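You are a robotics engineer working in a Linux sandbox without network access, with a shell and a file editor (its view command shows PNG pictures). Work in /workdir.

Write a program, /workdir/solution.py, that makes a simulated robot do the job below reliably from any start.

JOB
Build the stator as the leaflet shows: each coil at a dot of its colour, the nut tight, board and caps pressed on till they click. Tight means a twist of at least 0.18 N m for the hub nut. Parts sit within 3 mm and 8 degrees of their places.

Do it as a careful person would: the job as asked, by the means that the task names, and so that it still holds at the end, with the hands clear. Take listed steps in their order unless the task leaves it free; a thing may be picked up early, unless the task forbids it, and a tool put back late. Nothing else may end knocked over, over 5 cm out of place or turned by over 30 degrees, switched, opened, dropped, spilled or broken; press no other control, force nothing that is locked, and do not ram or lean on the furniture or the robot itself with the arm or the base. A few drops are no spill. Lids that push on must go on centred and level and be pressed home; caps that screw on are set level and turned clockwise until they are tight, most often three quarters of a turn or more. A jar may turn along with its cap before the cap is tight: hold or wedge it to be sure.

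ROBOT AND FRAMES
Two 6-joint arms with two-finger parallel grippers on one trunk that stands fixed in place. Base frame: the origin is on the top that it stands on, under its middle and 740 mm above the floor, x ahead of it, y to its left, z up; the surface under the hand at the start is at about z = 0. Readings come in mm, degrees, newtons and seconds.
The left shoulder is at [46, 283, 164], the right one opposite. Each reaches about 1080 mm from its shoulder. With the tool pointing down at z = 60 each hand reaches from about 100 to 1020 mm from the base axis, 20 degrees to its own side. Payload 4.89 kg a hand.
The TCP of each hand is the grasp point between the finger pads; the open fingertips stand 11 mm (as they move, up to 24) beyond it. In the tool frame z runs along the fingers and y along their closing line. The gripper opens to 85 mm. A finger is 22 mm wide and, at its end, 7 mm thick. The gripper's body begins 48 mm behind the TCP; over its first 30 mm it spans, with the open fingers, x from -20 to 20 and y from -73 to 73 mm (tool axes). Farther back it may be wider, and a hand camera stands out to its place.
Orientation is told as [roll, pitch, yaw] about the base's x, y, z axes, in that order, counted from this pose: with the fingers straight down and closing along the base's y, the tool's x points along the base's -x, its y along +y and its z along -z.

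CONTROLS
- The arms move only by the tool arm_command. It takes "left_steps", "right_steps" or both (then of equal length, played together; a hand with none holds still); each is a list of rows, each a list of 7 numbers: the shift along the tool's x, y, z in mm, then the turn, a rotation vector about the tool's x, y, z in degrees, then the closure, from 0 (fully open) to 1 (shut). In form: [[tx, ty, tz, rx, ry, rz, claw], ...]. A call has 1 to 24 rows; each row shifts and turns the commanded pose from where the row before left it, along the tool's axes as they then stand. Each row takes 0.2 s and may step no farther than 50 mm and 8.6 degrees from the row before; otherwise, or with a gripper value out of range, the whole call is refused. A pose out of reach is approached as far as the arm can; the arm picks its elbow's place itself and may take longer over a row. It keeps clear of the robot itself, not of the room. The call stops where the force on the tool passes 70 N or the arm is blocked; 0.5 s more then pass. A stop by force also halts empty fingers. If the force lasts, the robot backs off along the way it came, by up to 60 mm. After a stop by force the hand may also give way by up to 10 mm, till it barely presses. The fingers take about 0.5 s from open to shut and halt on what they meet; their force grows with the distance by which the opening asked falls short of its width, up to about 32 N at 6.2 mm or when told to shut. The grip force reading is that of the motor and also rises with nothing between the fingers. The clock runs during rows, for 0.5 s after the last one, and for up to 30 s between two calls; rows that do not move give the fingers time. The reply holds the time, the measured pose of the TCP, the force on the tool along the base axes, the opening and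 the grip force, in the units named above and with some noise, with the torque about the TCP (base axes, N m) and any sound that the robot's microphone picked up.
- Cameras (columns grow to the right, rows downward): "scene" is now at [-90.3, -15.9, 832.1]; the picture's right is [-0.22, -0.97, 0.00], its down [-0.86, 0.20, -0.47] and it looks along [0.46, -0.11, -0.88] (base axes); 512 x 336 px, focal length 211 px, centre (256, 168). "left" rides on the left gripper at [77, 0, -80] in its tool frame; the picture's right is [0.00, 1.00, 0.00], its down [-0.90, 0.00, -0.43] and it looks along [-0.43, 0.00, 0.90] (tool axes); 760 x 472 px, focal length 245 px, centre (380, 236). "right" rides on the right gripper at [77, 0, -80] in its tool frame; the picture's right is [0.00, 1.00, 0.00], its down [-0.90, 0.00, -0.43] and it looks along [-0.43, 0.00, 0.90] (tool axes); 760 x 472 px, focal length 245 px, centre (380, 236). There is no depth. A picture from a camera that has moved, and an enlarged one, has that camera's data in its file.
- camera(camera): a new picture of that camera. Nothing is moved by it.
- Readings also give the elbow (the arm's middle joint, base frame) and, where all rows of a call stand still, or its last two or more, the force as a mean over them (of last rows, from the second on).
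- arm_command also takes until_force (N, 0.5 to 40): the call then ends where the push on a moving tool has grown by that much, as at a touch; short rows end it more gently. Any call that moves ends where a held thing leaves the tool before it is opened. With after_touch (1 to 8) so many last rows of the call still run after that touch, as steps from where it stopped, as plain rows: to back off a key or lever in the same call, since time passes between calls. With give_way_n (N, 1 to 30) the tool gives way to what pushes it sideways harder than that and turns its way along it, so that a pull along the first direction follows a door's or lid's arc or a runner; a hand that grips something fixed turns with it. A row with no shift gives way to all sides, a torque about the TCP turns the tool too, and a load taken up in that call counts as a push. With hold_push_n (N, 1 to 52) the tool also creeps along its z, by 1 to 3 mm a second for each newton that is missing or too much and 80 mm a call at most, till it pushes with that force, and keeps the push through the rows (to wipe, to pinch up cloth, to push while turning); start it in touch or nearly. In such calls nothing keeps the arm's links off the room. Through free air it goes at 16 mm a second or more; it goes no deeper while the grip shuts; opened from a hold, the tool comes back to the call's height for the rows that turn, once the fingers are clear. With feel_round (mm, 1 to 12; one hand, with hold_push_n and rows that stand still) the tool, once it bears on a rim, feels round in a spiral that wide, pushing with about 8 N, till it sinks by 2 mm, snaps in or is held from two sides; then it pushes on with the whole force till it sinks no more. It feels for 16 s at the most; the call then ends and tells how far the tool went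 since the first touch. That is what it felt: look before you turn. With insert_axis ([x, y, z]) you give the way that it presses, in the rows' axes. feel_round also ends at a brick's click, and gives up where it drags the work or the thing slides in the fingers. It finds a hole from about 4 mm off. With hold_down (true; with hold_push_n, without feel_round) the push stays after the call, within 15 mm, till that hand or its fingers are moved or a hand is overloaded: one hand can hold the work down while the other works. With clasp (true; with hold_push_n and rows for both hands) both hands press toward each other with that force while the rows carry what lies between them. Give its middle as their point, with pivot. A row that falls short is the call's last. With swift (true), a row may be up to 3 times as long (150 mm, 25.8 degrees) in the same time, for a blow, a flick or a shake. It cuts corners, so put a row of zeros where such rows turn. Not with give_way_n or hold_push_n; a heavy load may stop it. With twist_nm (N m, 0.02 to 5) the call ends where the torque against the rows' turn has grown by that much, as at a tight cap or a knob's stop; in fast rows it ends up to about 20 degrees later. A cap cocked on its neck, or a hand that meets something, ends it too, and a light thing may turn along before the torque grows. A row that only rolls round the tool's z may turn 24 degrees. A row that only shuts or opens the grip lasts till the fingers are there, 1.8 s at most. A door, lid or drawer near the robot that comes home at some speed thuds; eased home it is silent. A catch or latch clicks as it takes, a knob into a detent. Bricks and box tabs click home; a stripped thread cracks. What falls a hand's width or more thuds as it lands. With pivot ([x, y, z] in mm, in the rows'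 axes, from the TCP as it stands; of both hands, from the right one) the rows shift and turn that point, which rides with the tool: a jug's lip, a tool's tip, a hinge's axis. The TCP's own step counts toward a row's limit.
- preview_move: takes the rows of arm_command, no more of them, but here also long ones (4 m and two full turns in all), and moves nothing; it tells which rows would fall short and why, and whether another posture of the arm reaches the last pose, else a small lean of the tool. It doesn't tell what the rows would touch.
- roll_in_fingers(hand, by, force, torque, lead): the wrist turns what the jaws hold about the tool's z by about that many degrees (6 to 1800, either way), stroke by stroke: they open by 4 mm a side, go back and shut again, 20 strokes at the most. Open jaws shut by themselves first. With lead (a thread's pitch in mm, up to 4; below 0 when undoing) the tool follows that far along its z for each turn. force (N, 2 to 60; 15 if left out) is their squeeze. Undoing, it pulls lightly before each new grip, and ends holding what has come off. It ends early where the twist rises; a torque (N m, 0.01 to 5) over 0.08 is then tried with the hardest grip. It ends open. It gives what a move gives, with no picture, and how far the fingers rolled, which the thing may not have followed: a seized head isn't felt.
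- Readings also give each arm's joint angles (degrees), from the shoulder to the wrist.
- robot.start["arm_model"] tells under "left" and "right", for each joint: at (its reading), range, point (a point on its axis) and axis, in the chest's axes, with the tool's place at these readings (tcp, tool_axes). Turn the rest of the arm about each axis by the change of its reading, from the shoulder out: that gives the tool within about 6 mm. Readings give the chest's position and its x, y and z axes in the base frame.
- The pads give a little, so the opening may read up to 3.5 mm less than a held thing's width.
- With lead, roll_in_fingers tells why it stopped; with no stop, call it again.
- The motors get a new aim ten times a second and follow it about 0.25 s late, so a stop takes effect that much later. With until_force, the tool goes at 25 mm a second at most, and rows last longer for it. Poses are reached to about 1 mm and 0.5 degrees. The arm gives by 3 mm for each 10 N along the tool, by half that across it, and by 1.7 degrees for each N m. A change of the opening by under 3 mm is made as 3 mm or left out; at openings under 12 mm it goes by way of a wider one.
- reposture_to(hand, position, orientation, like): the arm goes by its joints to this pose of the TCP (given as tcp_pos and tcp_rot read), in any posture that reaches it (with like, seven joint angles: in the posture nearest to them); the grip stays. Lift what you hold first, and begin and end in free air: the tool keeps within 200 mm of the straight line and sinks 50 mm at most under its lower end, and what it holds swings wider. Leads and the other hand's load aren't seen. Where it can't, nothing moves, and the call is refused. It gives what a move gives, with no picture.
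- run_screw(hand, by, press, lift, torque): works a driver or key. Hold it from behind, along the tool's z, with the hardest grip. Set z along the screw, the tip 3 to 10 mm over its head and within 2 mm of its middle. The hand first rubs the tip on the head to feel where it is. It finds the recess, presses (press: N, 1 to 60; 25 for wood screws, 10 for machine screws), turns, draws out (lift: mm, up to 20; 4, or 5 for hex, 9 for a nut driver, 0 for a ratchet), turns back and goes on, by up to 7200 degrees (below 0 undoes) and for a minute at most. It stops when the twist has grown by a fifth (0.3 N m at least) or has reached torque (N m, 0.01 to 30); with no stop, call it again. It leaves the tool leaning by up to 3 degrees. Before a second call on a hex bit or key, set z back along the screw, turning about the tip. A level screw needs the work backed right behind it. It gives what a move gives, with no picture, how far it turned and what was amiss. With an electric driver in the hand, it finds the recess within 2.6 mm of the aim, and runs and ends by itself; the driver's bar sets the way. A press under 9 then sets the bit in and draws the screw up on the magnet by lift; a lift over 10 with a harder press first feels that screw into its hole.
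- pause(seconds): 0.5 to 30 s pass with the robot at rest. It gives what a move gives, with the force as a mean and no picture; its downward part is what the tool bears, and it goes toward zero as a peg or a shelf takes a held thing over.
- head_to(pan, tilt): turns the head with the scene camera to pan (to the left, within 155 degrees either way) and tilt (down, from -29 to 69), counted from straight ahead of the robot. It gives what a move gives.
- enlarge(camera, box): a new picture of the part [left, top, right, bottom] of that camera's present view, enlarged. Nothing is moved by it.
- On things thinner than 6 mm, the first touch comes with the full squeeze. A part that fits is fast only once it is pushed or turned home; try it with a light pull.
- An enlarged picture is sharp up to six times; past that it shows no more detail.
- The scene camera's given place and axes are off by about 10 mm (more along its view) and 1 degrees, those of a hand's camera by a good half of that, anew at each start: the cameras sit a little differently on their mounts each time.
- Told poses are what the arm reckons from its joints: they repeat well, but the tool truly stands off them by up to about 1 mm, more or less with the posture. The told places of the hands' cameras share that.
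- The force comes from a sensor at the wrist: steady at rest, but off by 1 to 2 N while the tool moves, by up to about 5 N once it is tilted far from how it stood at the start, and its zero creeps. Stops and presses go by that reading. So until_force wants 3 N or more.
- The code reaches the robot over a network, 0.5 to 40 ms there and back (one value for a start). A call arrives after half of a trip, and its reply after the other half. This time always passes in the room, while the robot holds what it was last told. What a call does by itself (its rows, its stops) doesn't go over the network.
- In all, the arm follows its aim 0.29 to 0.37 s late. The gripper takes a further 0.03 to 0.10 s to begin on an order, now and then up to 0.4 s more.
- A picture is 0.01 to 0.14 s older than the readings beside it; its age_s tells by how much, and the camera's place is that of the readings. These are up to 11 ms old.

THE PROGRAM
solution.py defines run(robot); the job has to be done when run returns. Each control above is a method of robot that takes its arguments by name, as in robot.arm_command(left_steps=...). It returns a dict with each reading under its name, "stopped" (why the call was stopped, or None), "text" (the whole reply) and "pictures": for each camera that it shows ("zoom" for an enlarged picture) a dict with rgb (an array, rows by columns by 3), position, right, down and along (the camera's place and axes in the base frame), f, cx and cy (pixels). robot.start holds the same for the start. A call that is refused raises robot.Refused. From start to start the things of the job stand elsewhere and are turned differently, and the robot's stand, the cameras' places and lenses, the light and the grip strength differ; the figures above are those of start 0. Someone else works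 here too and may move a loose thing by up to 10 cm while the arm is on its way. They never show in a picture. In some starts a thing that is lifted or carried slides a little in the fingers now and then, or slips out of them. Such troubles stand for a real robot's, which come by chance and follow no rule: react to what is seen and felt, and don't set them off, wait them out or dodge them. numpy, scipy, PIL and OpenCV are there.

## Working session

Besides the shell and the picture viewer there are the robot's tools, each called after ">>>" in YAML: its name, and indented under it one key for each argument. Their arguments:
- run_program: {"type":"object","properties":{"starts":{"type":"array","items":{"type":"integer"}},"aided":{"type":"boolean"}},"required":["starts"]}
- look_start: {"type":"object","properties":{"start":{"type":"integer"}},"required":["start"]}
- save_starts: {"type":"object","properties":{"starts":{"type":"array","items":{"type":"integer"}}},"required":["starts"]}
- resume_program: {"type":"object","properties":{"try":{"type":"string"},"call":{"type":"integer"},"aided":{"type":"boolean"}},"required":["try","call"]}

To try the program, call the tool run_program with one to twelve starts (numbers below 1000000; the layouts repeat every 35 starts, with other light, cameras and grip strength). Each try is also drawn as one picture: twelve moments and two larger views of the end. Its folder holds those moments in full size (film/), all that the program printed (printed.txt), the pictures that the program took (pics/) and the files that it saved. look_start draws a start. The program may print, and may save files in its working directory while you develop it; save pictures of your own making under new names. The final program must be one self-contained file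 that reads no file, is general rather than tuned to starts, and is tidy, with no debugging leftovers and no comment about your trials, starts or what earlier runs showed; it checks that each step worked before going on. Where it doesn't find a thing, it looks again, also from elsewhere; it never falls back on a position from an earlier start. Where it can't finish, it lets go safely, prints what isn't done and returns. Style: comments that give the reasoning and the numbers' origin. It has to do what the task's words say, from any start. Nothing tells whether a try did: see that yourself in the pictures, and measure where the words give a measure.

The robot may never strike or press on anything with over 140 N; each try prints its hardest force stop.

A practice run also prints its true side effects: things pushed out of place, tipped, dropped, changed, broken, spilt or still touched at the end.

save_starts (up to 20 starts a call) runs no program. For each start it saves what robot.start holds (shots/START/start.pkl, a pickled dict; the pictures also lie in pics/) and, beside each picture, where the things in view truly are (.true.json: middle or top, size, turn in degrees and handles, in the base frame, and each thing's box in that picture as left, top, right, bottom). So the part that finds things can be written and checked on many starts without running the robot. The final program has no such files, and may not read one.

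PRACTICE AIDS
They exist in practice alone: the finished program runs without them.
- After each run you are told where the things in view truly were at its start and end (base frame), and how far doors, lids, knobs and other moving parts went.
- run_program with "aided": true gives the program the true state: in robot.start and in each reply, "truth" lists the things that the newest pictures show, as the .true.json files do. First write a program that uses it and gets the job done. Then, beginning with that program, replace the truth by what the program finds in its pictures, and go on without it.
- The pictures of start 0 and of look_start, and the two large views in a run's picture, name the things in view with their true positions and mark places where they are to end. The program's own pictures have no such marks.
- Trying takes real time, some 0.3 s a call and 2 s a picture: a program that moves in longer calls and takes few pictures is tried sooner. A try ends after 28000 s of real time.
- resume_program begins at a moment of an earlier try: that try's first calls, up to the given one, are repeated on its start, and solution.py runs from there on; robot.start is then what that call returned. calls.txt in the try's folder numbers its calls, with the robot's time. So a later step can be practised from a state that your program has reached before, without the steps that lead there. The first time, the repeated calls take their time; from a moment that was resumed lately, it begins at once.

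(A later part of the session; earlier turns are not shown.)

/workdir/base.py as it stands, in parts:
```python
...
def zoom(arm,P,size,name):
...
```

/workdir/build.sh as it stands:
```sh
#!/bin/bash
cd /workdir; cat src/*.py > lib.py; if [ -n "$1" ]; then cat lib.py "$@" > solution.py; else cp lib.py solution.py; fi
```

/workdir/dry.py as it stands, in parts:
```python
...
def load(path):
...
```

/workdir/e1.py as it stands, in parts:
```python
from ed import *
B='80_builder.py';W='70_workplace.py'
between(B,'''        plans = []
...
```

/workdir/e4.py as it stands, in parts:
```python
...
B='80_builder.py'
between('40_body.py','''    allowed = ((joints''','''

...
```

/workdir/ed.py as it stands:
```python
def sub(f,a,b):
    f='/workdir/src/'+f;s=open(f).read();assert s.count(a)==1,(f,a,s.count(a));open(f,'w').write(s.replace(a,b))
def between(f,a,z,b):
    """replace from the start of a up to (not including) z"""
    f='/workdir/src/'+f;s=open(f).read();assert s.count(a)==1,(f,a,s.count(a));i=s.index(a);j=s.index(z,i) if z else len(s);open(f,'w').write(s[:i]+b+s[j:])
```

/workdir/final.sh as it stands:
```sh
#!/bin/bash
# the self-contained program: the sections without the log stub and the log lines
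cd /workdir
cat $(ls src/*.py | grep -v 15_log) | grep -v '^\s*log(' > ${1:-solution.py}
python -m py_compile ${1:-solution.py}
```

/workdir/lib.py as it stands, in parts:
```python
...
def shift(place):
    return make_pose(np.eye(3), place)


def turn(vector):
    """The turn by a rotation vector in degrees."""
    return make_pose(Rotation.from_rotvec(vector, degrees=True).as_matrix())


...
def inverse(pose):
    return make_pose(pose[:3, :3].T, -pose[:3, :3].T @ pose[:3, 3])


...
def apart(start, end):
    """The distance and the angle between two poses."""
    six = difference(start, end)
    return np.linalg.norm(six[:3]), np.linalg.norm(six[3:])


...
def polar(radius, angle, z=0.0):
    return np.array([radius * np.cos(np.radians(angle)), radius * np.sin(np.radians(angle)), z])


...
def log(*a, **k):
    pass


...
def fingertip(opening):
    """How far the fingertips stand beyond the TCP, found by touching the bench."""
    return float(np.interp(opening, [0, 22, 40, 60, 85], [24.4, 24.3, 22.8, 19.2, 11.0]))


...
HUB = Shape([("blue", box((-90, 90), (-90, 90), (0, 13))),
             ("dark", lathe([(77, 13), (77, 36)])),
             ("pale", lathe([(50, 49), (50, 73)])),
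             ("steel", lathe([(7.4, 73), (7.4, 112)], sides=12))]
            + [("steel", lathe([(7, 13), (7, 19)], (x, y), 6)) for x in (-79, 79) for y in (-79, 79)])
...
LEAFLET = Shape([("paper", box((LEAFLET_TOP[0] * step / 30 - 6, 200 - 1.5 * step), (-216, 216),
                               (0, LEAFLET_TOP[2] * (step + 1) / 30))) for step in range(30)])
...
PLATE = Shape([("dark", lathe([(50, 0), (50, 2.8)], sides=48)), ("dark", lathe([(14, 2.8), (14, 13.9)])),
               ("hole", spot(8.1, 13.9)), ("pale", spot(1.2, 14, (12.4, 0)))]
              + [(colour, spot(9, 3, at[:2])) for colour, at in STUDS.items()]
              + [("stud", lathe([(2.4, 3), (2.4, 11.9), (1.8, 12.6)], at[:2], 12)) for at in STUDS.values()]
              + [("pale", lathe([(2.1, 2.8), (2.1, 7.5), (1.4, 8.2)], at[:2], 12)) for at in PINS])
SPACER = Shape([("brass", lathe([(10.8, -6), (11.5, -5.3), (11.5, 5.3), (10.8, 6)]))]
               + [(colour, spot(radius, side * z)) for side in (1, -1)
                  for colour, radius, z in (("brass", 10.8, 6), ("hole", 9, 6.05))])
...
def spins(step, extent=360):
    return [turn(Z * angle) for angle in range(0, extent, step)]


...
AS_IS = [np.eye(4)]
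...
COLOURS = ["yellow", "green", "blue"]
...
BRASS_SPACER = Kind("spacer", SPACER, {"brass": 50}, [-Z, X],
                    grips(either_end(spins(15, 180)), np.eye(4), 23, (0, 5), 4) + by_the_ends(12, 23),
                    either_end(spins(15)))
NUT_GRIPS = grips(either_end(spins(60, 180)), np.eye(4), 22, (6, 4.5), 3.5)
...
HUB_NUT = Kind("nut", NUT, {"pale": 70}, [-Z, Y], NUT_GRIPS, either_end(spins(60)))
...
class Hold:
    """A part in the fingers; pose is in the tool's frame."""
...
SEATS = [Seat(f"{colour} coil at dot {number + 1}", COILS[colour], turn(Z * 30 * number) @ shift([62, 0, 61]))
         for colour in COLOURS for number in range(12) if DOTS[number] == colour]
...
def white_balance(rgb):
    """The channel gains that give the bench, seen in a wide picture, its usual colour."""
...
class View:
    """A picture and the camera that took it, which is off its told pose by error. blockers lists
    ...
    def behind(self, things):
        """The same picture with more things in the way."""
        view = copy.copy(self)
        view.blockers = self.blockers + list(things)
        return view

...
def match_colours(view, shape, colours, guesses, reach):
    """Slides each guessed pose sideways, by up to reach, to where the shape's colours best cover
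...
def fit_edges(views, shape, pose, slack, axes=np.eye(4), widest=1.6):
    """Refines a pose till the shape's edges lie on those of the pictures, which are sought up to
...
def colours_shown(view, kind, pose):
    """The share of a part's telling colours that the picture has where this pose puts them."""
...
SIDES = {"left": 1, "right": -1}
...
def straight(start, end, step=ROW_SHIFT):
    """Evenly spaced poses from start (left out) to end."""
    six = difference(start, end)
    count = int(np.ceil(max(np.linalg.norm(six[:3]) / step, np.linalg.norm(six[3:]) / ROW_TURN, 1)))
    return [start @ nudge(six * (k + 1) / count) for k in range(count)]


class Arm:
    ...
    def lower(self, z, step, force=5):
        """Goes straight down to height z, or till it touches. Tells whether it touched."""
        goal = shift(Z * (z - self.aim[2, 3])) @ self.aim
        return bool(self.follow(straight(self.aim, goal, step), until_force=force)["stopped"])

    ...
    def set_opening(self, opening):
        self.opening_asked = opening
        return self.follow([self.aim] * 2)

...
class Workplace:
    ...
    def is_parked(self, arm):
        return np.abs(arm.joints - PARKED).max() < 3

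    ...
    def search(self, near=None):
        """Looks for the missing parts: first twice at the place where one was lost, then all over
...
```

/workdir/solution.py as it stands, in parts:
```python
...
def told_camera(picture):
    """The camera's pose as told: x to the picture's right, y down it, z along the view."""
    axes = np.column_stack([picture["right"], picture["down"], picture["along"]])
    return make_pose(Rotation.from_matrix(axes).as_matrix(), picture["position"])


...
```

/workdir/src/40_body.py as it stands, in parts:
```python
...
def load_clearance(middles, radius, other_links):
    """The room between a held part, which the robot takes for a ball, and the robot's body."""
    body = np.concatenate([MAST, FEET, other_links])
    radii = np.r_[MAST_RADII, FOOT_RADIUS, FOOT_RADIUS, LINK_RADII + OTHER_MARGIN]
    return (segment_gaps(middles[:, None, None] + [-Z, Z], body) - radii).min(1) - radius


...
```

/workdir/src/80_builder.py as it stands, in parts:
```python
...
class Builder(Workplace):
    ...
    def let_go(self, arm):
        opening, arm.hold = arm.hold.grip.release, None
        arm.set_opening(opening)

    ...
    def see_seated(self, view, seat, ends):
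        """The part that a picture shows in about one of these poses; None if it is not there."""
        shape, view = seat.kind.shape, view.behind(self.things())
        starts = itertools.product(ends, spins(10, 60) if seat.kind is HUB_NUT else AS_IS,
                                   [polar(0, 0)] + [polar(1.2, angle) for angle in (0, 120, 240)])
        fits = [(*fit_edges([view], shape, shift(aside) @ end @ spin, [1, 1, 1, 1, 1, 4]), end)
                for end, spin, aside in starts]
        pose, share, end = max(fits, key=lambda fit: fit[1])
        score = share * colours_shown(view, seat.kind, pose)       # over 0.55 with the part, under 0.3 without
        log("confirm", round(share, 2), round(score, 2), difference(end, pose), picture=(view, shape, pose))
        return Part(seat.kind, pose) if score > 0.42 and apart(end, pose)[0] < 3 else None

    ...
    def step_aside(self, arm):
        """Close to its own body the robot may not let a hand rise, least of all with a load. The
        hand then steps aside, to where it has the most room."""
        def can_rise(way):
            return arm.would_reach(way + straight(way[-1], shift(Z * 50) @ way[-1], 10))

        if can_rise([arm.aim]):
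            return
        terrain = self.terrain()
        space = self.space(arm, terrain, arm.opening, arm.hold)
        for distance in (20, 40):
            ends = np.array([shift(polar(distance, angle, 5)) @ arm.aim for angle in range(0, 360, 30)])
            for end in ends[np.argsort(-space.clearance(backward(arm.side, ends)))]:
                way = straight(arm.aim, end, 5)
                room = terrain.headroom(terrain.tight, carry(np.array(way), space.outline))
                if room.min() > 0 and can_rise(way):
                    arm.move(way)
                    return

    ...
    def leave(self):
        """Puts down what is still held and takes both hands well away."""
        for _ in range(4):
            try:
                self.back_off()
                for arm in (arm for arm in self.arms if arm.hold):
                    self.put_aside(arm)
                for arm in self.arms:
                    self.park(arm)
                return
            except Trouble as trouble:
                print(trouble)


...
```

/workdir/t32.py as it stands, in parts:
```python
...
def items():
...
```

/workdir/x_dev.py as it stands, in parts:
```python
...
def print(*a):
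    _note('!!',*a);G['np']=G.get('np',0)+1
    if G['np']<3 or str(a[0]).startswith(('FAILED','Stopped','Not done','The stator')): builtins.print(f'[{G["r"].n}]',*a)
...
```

View /workdir/v/end038.png

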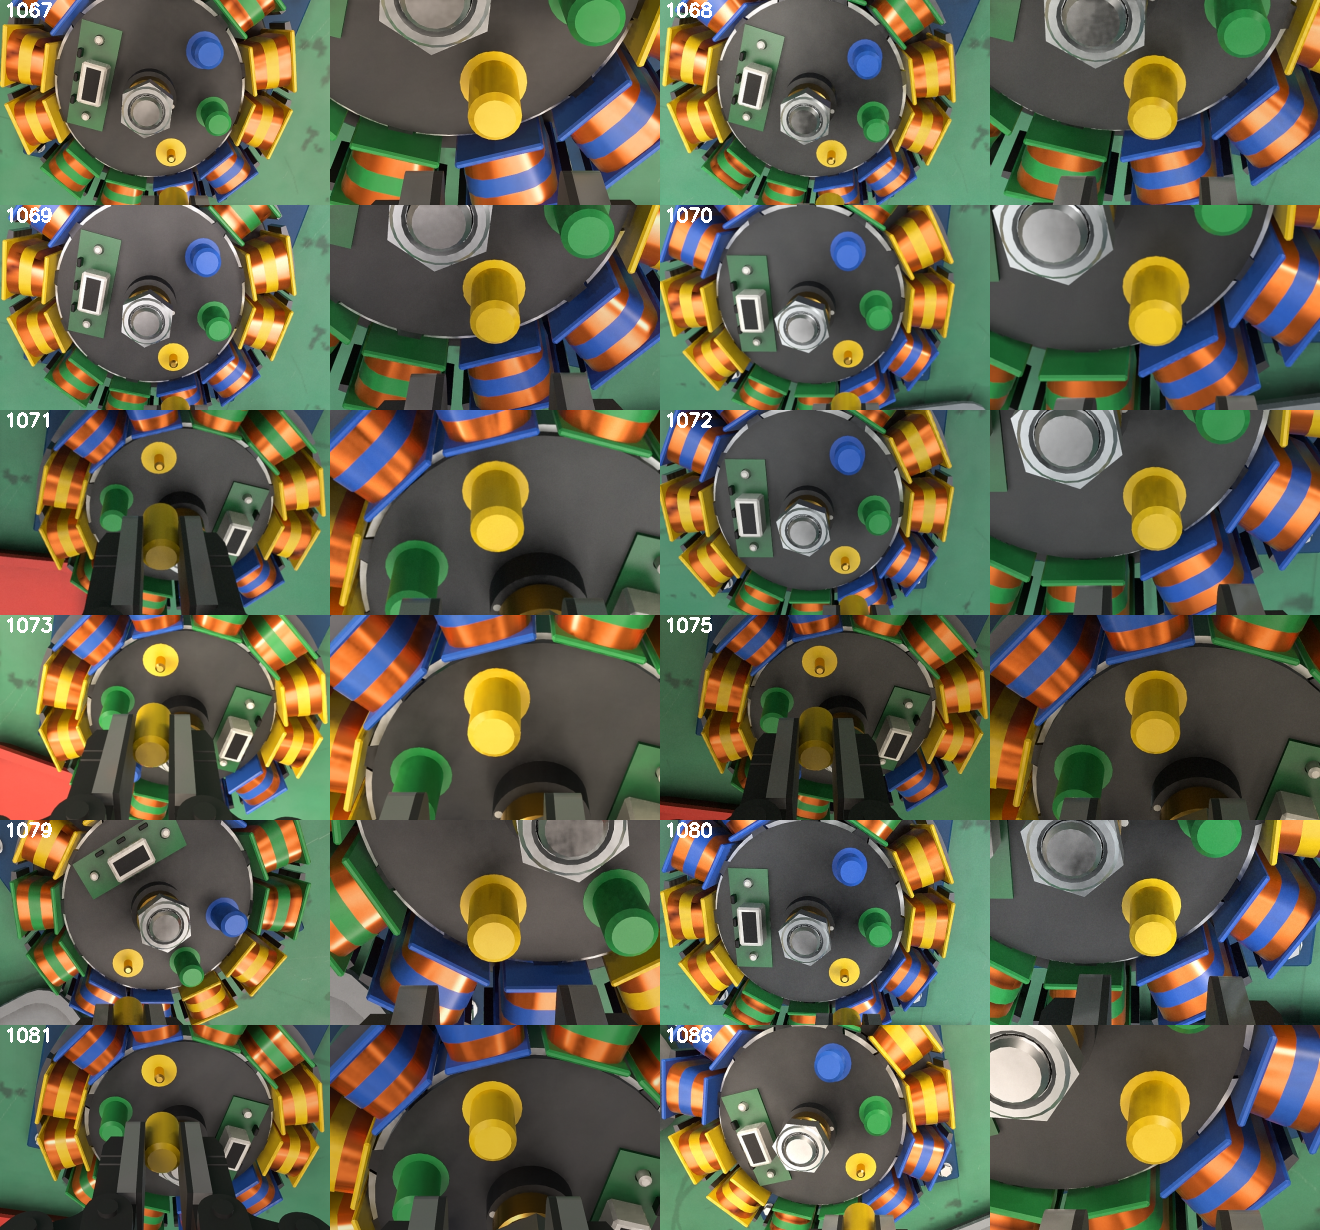

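View /workdir/runs/038_start1081/film.png

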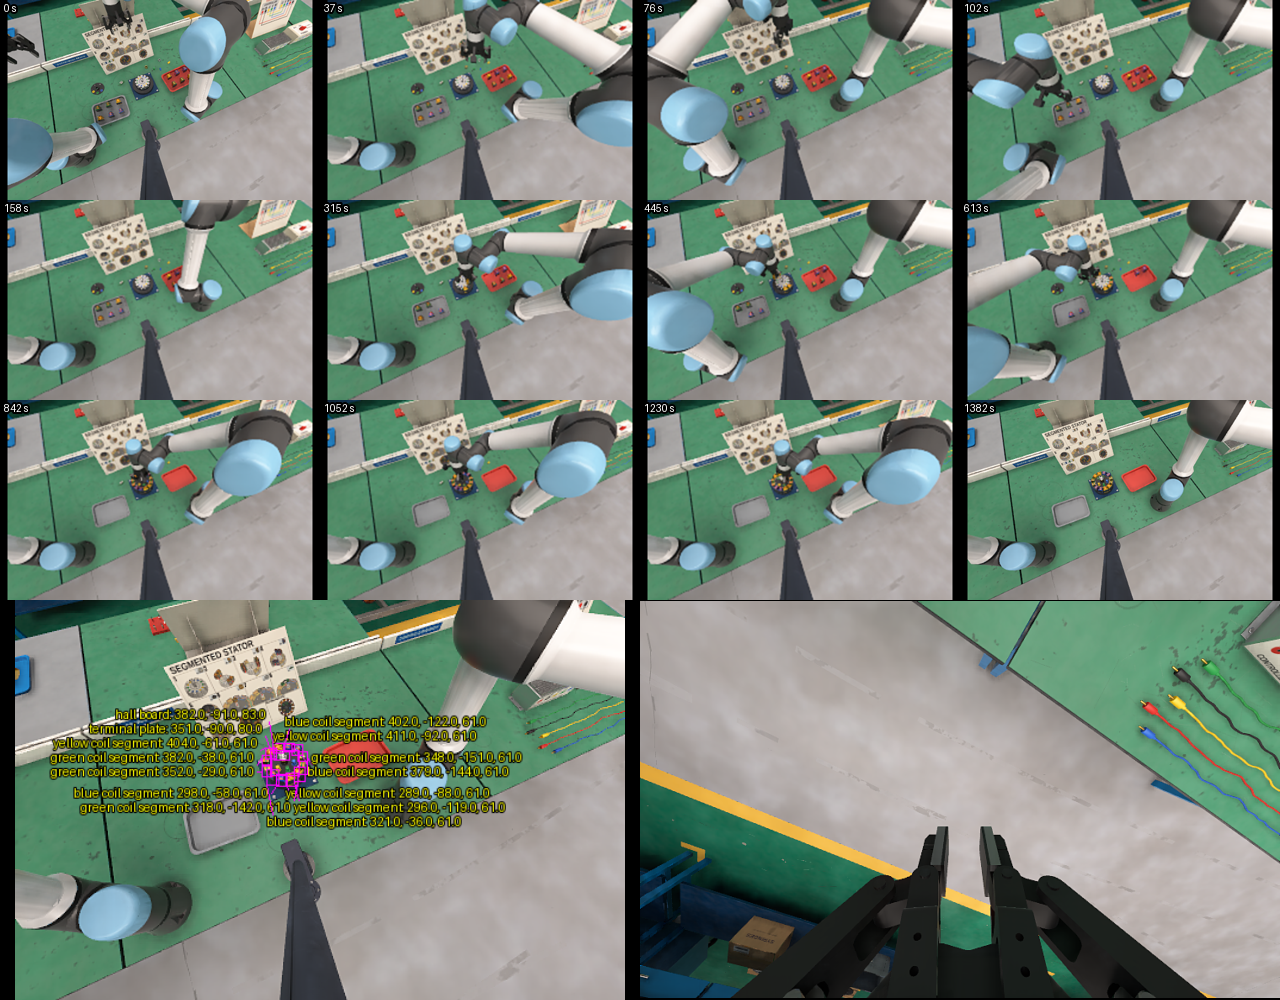

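```bash
cd /workdir; cmp solution.py /tmp/sol_038.py && cmp solution.py runs/038_start1081/solution.py && echo same; python - <<'E'
import cv2,glob,json,numpy as np
hubs={'1071':(350,-140),'1073':(350,-140),'1075':(350,-140),'1081':(350,-90)}
def aim(p,z):
    j=json.load(open(p[:-3]+'json'));im=cv2.imread(p);h,w=im.shape[:2]
    d=np.array(j['along'])+np.array(j['right'])*(w/2-j['cx'])/j['f']+np.array(j['down'])*(h/2-j['cy'])/j['f']
    e=np.array(j['position']);t=(z-e[2])/d[2];return (e+t*d)[:2],h/j['f']*t
def tile(p,s):
    im=cv2.resize(cv2.imread(p),(330,205),interpolation=cv2.INTER_AREA);cv2.putText(im,s+' '+p.split('/')[-1][:3],(4,16),0,.6,(255,255,255),2);return im
rows=[]
for s,h in hubs.items():
    ps=sorted(glob.glob(f'runs/038_start{s}/pics/*zoom.png'),key=lambda p:int(p.split('/')[-1].split('_')[0]))
    near=[p for p in ps[-70:] if np.linalg.norm(aim(p,88)[0]-h)<45]
    base=[p for p in near if aim(p,88)[1]>85]
    i=ps.index(base[-3]);rows.append(np.hstack([tile(p,s) for p in (base[-4],base[-3],ps[i+1],base[-2])]))
    if s=='1081':
        i=ps.index(base[-6]);rows.append(np.hstack([tile(p,s) for p in ps[i:i+4]]))
cv2.imwrite('v/end038b.png',np.vstack(rows))
E
```

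```text
same
```

View /workdir/v/end038b.png

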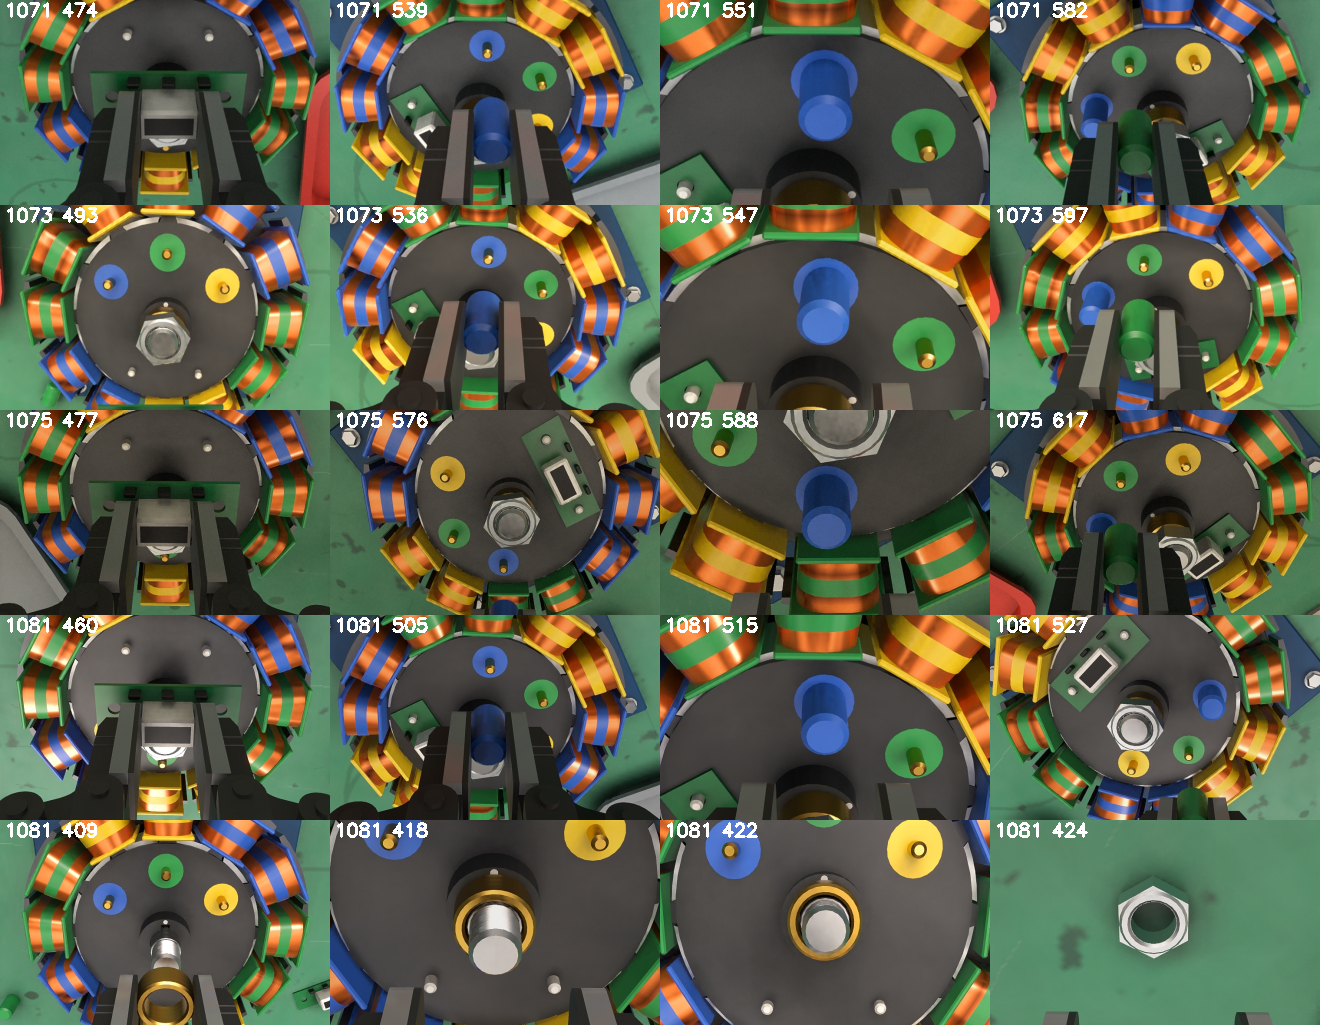

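```bash
cd /workdir; export OMP_NUM_THREADS=1; python - <<'E'
import glob,re,collections
d=collections.defaultdict(list)
for f in glob.glob('runs/033*/log.txt'):
    for l in open(f):
        m=re.search(r'=== seat \d+ (.*)',l)
        if m: k=m.group(1).split(' at ')[0]
        m=re.search(r'confirm ([\d.]+) ([\d.]+)',l)
        if m: d[k].append((float(m.group(2)),float(m.group(1))))
for k,v in d.items(): print(k,sorted(v)[:5],len(v))
E
cat src/*.py > lib.py; cat > t38.py <<'E'
from lib import *
import glob,json
from PIL import Image
def pic(p):
    j=json.load(open(p[:-3]+'json'));j['rgb']=np.array(Image.open(p).convert('RGB'));return j
R='runs/038_start1081/pics/'
import os;print(sorted(os.listdir(R))[:5])
for n in (409,418,422):
  for side in SIDES:
    f=glob.glob(R+f'*_{side}.png');g=white_balance(pic(sorted(f)[0])['rgb'])
    v=View(pic(R+f'{n}_zoom.png'),g);hub=shift([350,-90,0])@turn(Z*180)
    pl=hub@shift(Z*73);pl=match_colours(v,PLATE,COLOURS,[pl],15)[0][1]
    for w in (5,2.5): pl,s=fit_edges([v],PLATE,pl,[8,8,12,1,1,3],widest=w)
    v=v.behind([(HUB,pl@shift(Z*-73)),(PLATE,pl)])
    p,sh=fit_edges([v],SPACER,pl@shift(Z*20),[1,1,1,1,1,4])
    print(n,side,g.round(2),round(s,2),'edges',round(sh,2),'colours',round(colours_shown(v,BRASS_SPACER,p),2))
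E
python t38.py
```

```text
yellow coil [(0.87, 0.93), (0.9, 0.93), (0.9, 0.94), (0.91, 0.93), (0.91, 0.94)] 48
green coil [(0.75, 0.89), (0.8, 0.94), (0.8, 0.94), (0.81, 0.94), (0.81, 0.94)] 48
blue coil [(0.78, 0.96), (0.81, 0.93), (0.83, 0.93), (0.83, 0.93), (0.84, 0.93)] 48
terminal plate [(0.8, 0.82), (0.82, 0.88), (0.83, 0.85), (0.84, 0.87), (0.85, 0.87)] 12
spacer [(0.82, 0.88), (0.86, 0.87), (0.89, 0.91), (0.9, 0.92), (0.92, 0.92)] 12
nut [(0.55, 0.91), (0.59, 0.96), (0.62, 0.92), (0.66, 0.92), (0.66, 0.96)] 12
hall board [(0.55, 0.9), (0.68, 0.94), (0.74, 0.92), (0.79, 0.92), (0.8, 0.92)] 12
blue cap [(0.92, 0.92), (0.93, 0.93), (0.94, 0.94), (0.95, 0.95), (0.95, 0.96)] 12
green cap [(0.21, 0.26), (0.27, 0.31), (0.82, 0.99), (0.89, 0.97), (0.92, 0.96)] 14
yellow cap [(0.88, 0.88), (0.93, 0.93), (0.94, 0.95), (0.95, 0.96), (0.96, 0.96)] 12
['000_left.json', '000_left.png', '000_right.json', '000_right.png', '000_scene.json']
409 left [1.01 1.   1.01] 0.77 edges 0.16 colours 0.0
409 right [1.   1.   1.01] 0.77 edges 0.16 colours 0.0
418 left [1.01 1.   1.01] 0.77 edges 0.91 colours 0.99
418 right [1.   1.   1.01] 0.77 edges 0.91 colours 0.98
422 left [1.01 1.   1.01] 0.8 edges 0.99 colours 0.96
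422 right [1.   1.   1.01] 0.8 edges 0.99 colours 0.96
```

```bash
cd /workdir; export OMP_NUM_THREADS=1; grep -B3 "confirm 0.2[0-9]\|confirm 0.31" runs/033*/log.txt | cut -c1-150 | head; cat > t39.py <<'E'
from lib import *
import glob,json
from PIL import Image
np.set_printoptions(suppress=True,precision=2)
def pic(p):
    j=json.load(open(p[:-3]+'json'));j['rgb']=np.array(Image.open(p).convert('RGB'));return j
R='runs/038_start1081/pics/';g=np.ones(3,np.float32);hub=shift([350,-90,0])@turn(Z*180);out={}
for n in (409,418):
    v=View(pic(R+f'{n}_zoom.png'),g)
    pl=hub@shift(Z*73);pl=match_colours(v,PLATE,COLOURS,[pl],15)[0][1]
    for w in (5,2.5,1.6): pl,s=fit_edges([v],PLATE,pl,[8,8,12,1,1,3],widest=w)
    print(n,v.eye,pl[:3,3],pl[2,:2],s,pic(R+f'{n}_zoom.png')['age_s']);out[n]=v,pl
v,pl=out[418];v=v.behind([(HUB,pl@shift(Z*-73)),(PLATE,pl)])
for off in [(0,0,0),(.7,0,0),(-.7,0,0),(0,.7,0),(0,-.7,0),(0,0,1),(0,0,-1),(1.4,0,0),(-1.4,0,0)]:
    end=shift(off)@pl@shift(Z*20);r=[]
    for a in [polar(0,0)]+[polar(1.2,x) for x in (0,120,240)]:
        p,sh=fit_edges([v],SPACER,shift(a)@end,[1,1,1,1,1,4]);r.append((round(sh,2),round(float(apart(end,p)[0]),1)))
    print(off,r)
E
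python t39.py
```

```text
runs/033_start116/log.txt-[557 1433s 1656r] grip right 13.20 [ 0.09 -0.3   0.43 -0.   -0.3  -0.09] [ 0.4 -0.8  0.7]
runs/033_start116/log.txt-!! the fingers shut to 13 mm on the green cap
runs/033_start116/log.txt-[557 1433s 1656r] trouble
runs/033_start116/log.txt:[560 1440s 1661r] confirm 0.31 0.27 [ 1.09  1.35 -0.01 -0.03 -0.1   0.05]
runs/033_start116/log.txt:[562 1445s 1665r] confirm 0.26 0.21 [ 0.57  1.35  0.02  0.23 -0.13  0.04]
409 [274.  -91.1 235.4] [357.61 -87.34  64.19] [-0.01 -0.  ] 0.7755813953488372 0.041
418 [271.5 -91.1 242.2] [356.93 -87.5   64.28] [-0.01 -0.  ] 0.7717601547388782 0.038
(0, 0, 0) [(0.91, 0.7), (0.4, 0.9), (0.9, 0.7), (0.9, 0.7)]
(0.7, 0, 0) [(0.39, 0.5), (0.42, 1.0), (0.41, 1.1), (0.33, 0.9)]
(-0.7, 0, 0) [(0.9, 0.3), (0.34, 1.4), (0.4, 1.2), (0.33, 1.8)]
(0, 0.7, 0) [(0.9, 1.0), (0.41, 0.9), (0.37, 1.5), (0.9, 1.0)]
(0, -0.7, 0) [(0.91, 1.0), (0.39, 0.8), (0.9, 1.0), (0.38, 1.2)]
(0, 0, 1) [(0.92, 1.2), (0.44, 1.2), (0.4, 1.1), (0.38, 1.0)]
(0, 0, -1) [(0.85, 0.4), (0.42, 1.3), (0.86, 0.5), (0.31, 1.9)]
(1.4, 0, 0) [(0.43, 0.6), (0.36, 1.1), (0.41, 1.3), (0.36, 1.1)]
(-1.4, 0, 0) [(0.91, 0.6), (0.9, 0.8), (0.39, 1.5), (0.36, 1.6)]
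```

```bash
cd /workdir; python - <<'E'
from ed import *
sub('80_builder.py','''        starts = itertools.product(ends, spins(10, 60) if seat.kind is HUB_NUT else AS_IS,
                                   [polar(0, 0)] + [polar(1.2, angle) for angle in (0, 120, 240)])
        fits = [(*fit_edges([view], shape, shift(aside) @ end @ spin, [1, 1, 1, 1, 1, 4]), end)
                for end, spin, aside in starts]
''','''        asides = [polar(0, 0)] + [polar(1.2, angle) for angle in (0, 120, 240)]
        if seat.kind is BRASS_SPACER:   # it has play on the shaft, and its rims lie only 0.7 mm apart
            asides += [polar(radius, angle) for radius in (0.7, 1.5) for angle in range(30, 360, 60)]
        guesses = itertools.product(ends, spins(10, 60) if seat.kind is HUB_NUT else AS_IS, asides)
        fits = [(*fit_edges([view], shape, shift(aside) @ end @ spin, [1, 1, 1, 1, 1, 4]), end)
                for end, spin, aside in guesses]
''')
sub('80_builder.py','''        """Puts down what is still held and takes both hands well away."""
        for _ in range(4):
            try:
''','''        """Puts down what is still held, at the last right where it is, and takes both hands well away."""
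        for attempt in range(5):
            try:
                for arm in (arm for arm in self.arms if arm.hold and attempt > 2):
                    arm.lower(fingertip(arm.opening), 4)
                    self.let_go(arm)
''')
E
export OMP_NUM_THREADS=1; ./build.sh; cat >> t39.py <<'E'
class F: things=lambda s:[(HUB,pl@shift(Z*-73)),(PLATE,pl)]
seat=[s for s in SEATS if s.name=='spacer'][0];d=np.random.default_rng(0)
for n in (418,409):
    v,pl=out[n];print(n,'seen',sum(Builder.see_seated(F(),v,seat,[shift(d.normal(0,.5,3))@pl@shift(Z*20)]) is not None for _ in range(30)),'of 30')
E
python t39.py | tail -2
cat > x_probe.py <<'E'


def run(robot):
    robot.start['pictures']={n:robot.camera(camera=n)['pictures'][n] for n in SIDES}
    b=Builder(robot);a=b.arms[1];b.ground[8:-8,8:-8]=0;b.hub=shift([150,-60,0]);b.leaflet=shift([-101,-72,0])@turn(Z*179)
    b.fixtures+=[(HUB,b.hub),(LEAFLET,b.leaflet)]
    a.opening_asked=15;a.hold=Hold(HUB_NUT,NUT_GRIPS[0],inverse(a.pose)@shift([-11,332,28]))
    b.step_aside=lambda arm:None
    b.leave();print(a.pose[:3,3],a.opening,b.is_parked(a))
E
./build.sh x_probe.py
```

```text
418 seen 30 of 30
409 seen 0 of 30
```

>>> resume_program:
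  try: "034_start1051"
  call: 420

```text
start 1051: the program ran to its end; ended at 1003 s after 9 calls; force stops 0; side effects: none; picture: runs/039_start1051/film.png
truly, at the start (base frame, mm): yellow coil segment middle [316.0, -374.0, 28.0], turned 11.0 degrees; yellow coil segment middle [215.0, 147.0, 28.0], turned -14.0 degrees; green coil segment middle [305.0, 194.0, 28.0], turned -18.0 degrees; blue coil segment middle [282.0, -238.0, 28.0], turned 17.0 degrees; blue coil segment middle [253.0, 281.0, 28.0], turned -15.0 degrees; yellow coil segment middle [210.0, -256.0, 28.0], turned 13.0 degrees; yellow coil segment middle [324.0, 262.0, 28.0], turned -19.0 degrees; green coil segment middle [244.0, -392.0, 28.0], turned 16.0 degrees; green coil segment middle [286.0, 127.0, 28.0], turned -16.0 degrees; blue coil segment middle [299.0, -306.0, 28.0], turned 12.0 degrees; blue coil segment middle [234.0, 214.0, 28.0], turned -13.0 degrees; terminal plate middle [47.0, -255.0, 7.0], turned 17.0 degrees; brass spacer middle [-91.0, 211.0, 6.0], turned 157.0 degrees; hall board middle [-53.0, -377.0, 7.0], turned 52.0 degrees; yellow terminal cap middle [34.0, 227.0, 7.0], turned -99.0 degrees; green terminal cap middle [49.0, 157.0, 7.0], turned 151.0 degrees
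truly, at the end (base frame, mm): yellow coil segment middle [88.0, -60.0, 61.0], turned -180.0 degrees; green coil segment middle [119.0, -113.0, 61.0], turned -120.0 degrees; yellow coil segment middle [97.0, -91.0, 61.0], turned -151.0 degrees; blue coil segment middle [96.0, -28.0, 61.0], turned 150.0 degrees; yellow terminal cap middle [34.0, 227.0, 7.0], turned -99.0 degrees; green terminal cap middle [49.0, 157.0, 7.0], turned 151.0 degrees; blue terminal cap middle [8.0, 90.0, 7.0], turned -172.0 degrees; hub nut middle [-11.0, 333.0, 6.0], turned -5.0 degrees; segment tray middle [271.0, 204.0, 9.0], turned 74.0 degrees; leaflet middle [-176.0, -72.0, 133.0], turned 89.0 degrees
the right arm ended 50 mm short of its aim
the right arm ended 50 mm short of its aim
the right arm ended 50 mm short of its aim
the right arm ended 48 mm short of its aim
the right arm ended 50 mm short of its aim
[-16.5 325.2  50.6] 30.2 False
```

```bash
cd /workdir; ./final.sh; python lint.py solution.py; cp solution.py /tmp/sol_040.py
```

```text
never read {'run'}
undefined set()
longest 115 lines 2274
['# Colours are told apart by log(green / red) and log(green / blue), which shade does not change.']
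```

```bash
cd /workdir; cat > x_probe.py <<'E'


def run(robot):
    robot.start['pictures']={n:robot.camera(camera=n)['pictures'][n] for n in SIDES}
    b=Builder(robot);a=b.arms[1];b.ground[8:-8,8:-8]=0;b.hub=shift([150,-60,0]);b.leaflet=shift([-101,-72,0])@turn(Z*179)
    b.fixtures+=[(HUB,b.hub),(LEAFLET,b.leaflet)]
    a.opening_asked=15;a.lower(24,4)
    def ask(tag): print(tag,a.opening,a.pose[2,3],robot.preview_move(**a.rows(straight(a.aim,shift(Z*80)@a.aim,5)))['text'][:100])
    ask('held')
    for w in (30,35,42,30):
        a.set_opening(w);ask('open')
    b.leave();print('parked',b.is_parked(a))
E
./build.sh x_probe.py
```

```text
(no output)
```

>>> resume_program:
  try: "034_start1051"
  call: 420

```text
start 1051: the program ran to its end; ended at 1028 s after 20 calls; force stops 0; side effects: none; picture: runs/040_start1051/film.png
truly, at the start (base frame, mm): yellow coil segment middle [316.0, -374.0, 28.0], turned 11.0 degrees; yellow coil segment middle [215.0, 147.0, 28.0], turned -14.0 degrees; green coil segment middle [305.0, 194.0, 28.0], turned -18.0 degrees; blue coil segment middle [282.0, -238.0, 28.0], turned 17.0 degrees; blue coil segment middle [253.0, 281.0, 28.0], turned -15.0 degrees; yellow coil segment middle [210.0, -256.0, 28.0], turned 13.0 degrees; yellow coil segment middle [324.0, 262.0, 28.0], turned -19.0 degrees; green coil segment middle [244.0, -392.0, 28.0], turned 16.0 degrees; green coil segment middle [286.0, 127.0, 28.0], turned -16.0 degrees; blue coil segment middle [299.0, -306.0, 28.0], turned 12.0 degrees; blue coil segment middle [234.0, 214.0, 28.0], turned -13.0 degrees; terminal plate middle [47.0, -255.0, 7.0], turned 17.0 degrees; brass spacer middle [-91.0, 211.0, 6.0], turned 157.0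 degrees; hall board middle [-53.0, -377.0, 7.0], turned 52.0 degrees; yellow terminal cap middle [34.0, 227.0, 7.0], turned -99.0 degrees; green terminal cap middle [49.0, 157.0, 7.0], turned 151.0 degrees
truly, at the end (base frame, mm): yellow coil segment middle [88.0, -60.0, 61.0], turned -180.0 degrees; yellow coil segment middle [203.0, -29.0, 61.0], turned 29.0 degrees; green coil segment middle [119.0, -113.0, 61.0], turned -120.0 degrees; green coil segment middle [150.0, 2.0, 61.0], turned 90.0 degrees; blue coil segment middle [119.0, -7.0, 61.0], turned 120.0 degrees; blue coil segment middle [204.0, -91.0, 61.0], turned -30.0 degrees; yellow coil segment middle [97.0, -91.0, 61.0], turned -151.0 degrees; yellow coil segment middle [211.0, -60.0, 61.0], turned 0.0 degrees; green coil segment middle [150.0, -121.0, 61.0], turned -90.0 degrees; green coil segment middle [180.0, -7.0, 61.0], turned 61.0 degrees; blue coil segment middle [180.0, -113.0, 61.0], turned -60.0 degrees; blue coil segment middle [96.0, -28.0, 61.0], turned 150.0 degrees; terminal plate middle [150.0, -59.0, 80.0], turned 0.0 degrees; hall board middle [-53.0, -377.0, 7.0], turned 52.0 degrees; yellow terminal cap middle [34.0, 227.0, 7.0], turned -99.0 degrees; green terminal cap middle [49.0, 157.0, 7.0], turned 151.0 degrees
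held 22.0 28.7 right hand would fall short: row 6, 7, 8, 9, 10, 11, 12, 13, 14, 15, 16, 17 (row 6: the arm would me
open 30.2 28.6 right hand would fall short: row 6, 7, 8, 9, 10, 11, 12, 13, 14, 15, 16, 17 (row 6: the arm would me
open 35.3 28.6 right hand would fall short: row 6, 7, 8, 9, 10, 11, 12, 13, 14, 15, 16, 17 (row 6: the arm would me
open 42.5 28.6 every row is in reach
open 30.2 28.5 right hand would fall short: row 6, 7, 8, 9, 10, 11, 12, 13, 14, 15, 16, 17 (row 6: the arm would me
parked True
```

```bash
cd /workdir; ./final.sh; cmp solution.py /tmp/sol_040.py && echo restored
```

```text
restored
```

```bash
cd /workdir; python - <<'E'
from ed import *
sub('40_body.py','a held part, which the robot takes for a ball, and','a held part, taken as a ball, and')
sub('80_builder.py','''        """Close to its own body the robot may not let a hand rise, least of all with a load. The
        hand then steps aside, to where it has the most room."""
''','''        """Close to its own body the robot may not let a hand rise, even by the way it came if the
        fingers have shut since. The hand then steps aside, to where it has the most room."""
''')
E
./final.sh; python lint.py solution.py; cp solution.py /tmp/sol_041.py; rm -rf runs/034*/pics
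```

```text
never read {'run'}
undefined set()
longest 115 lines 2274
['# Colours are told apart by log(green / red) and log(green / blue), which shade does not change.']
```

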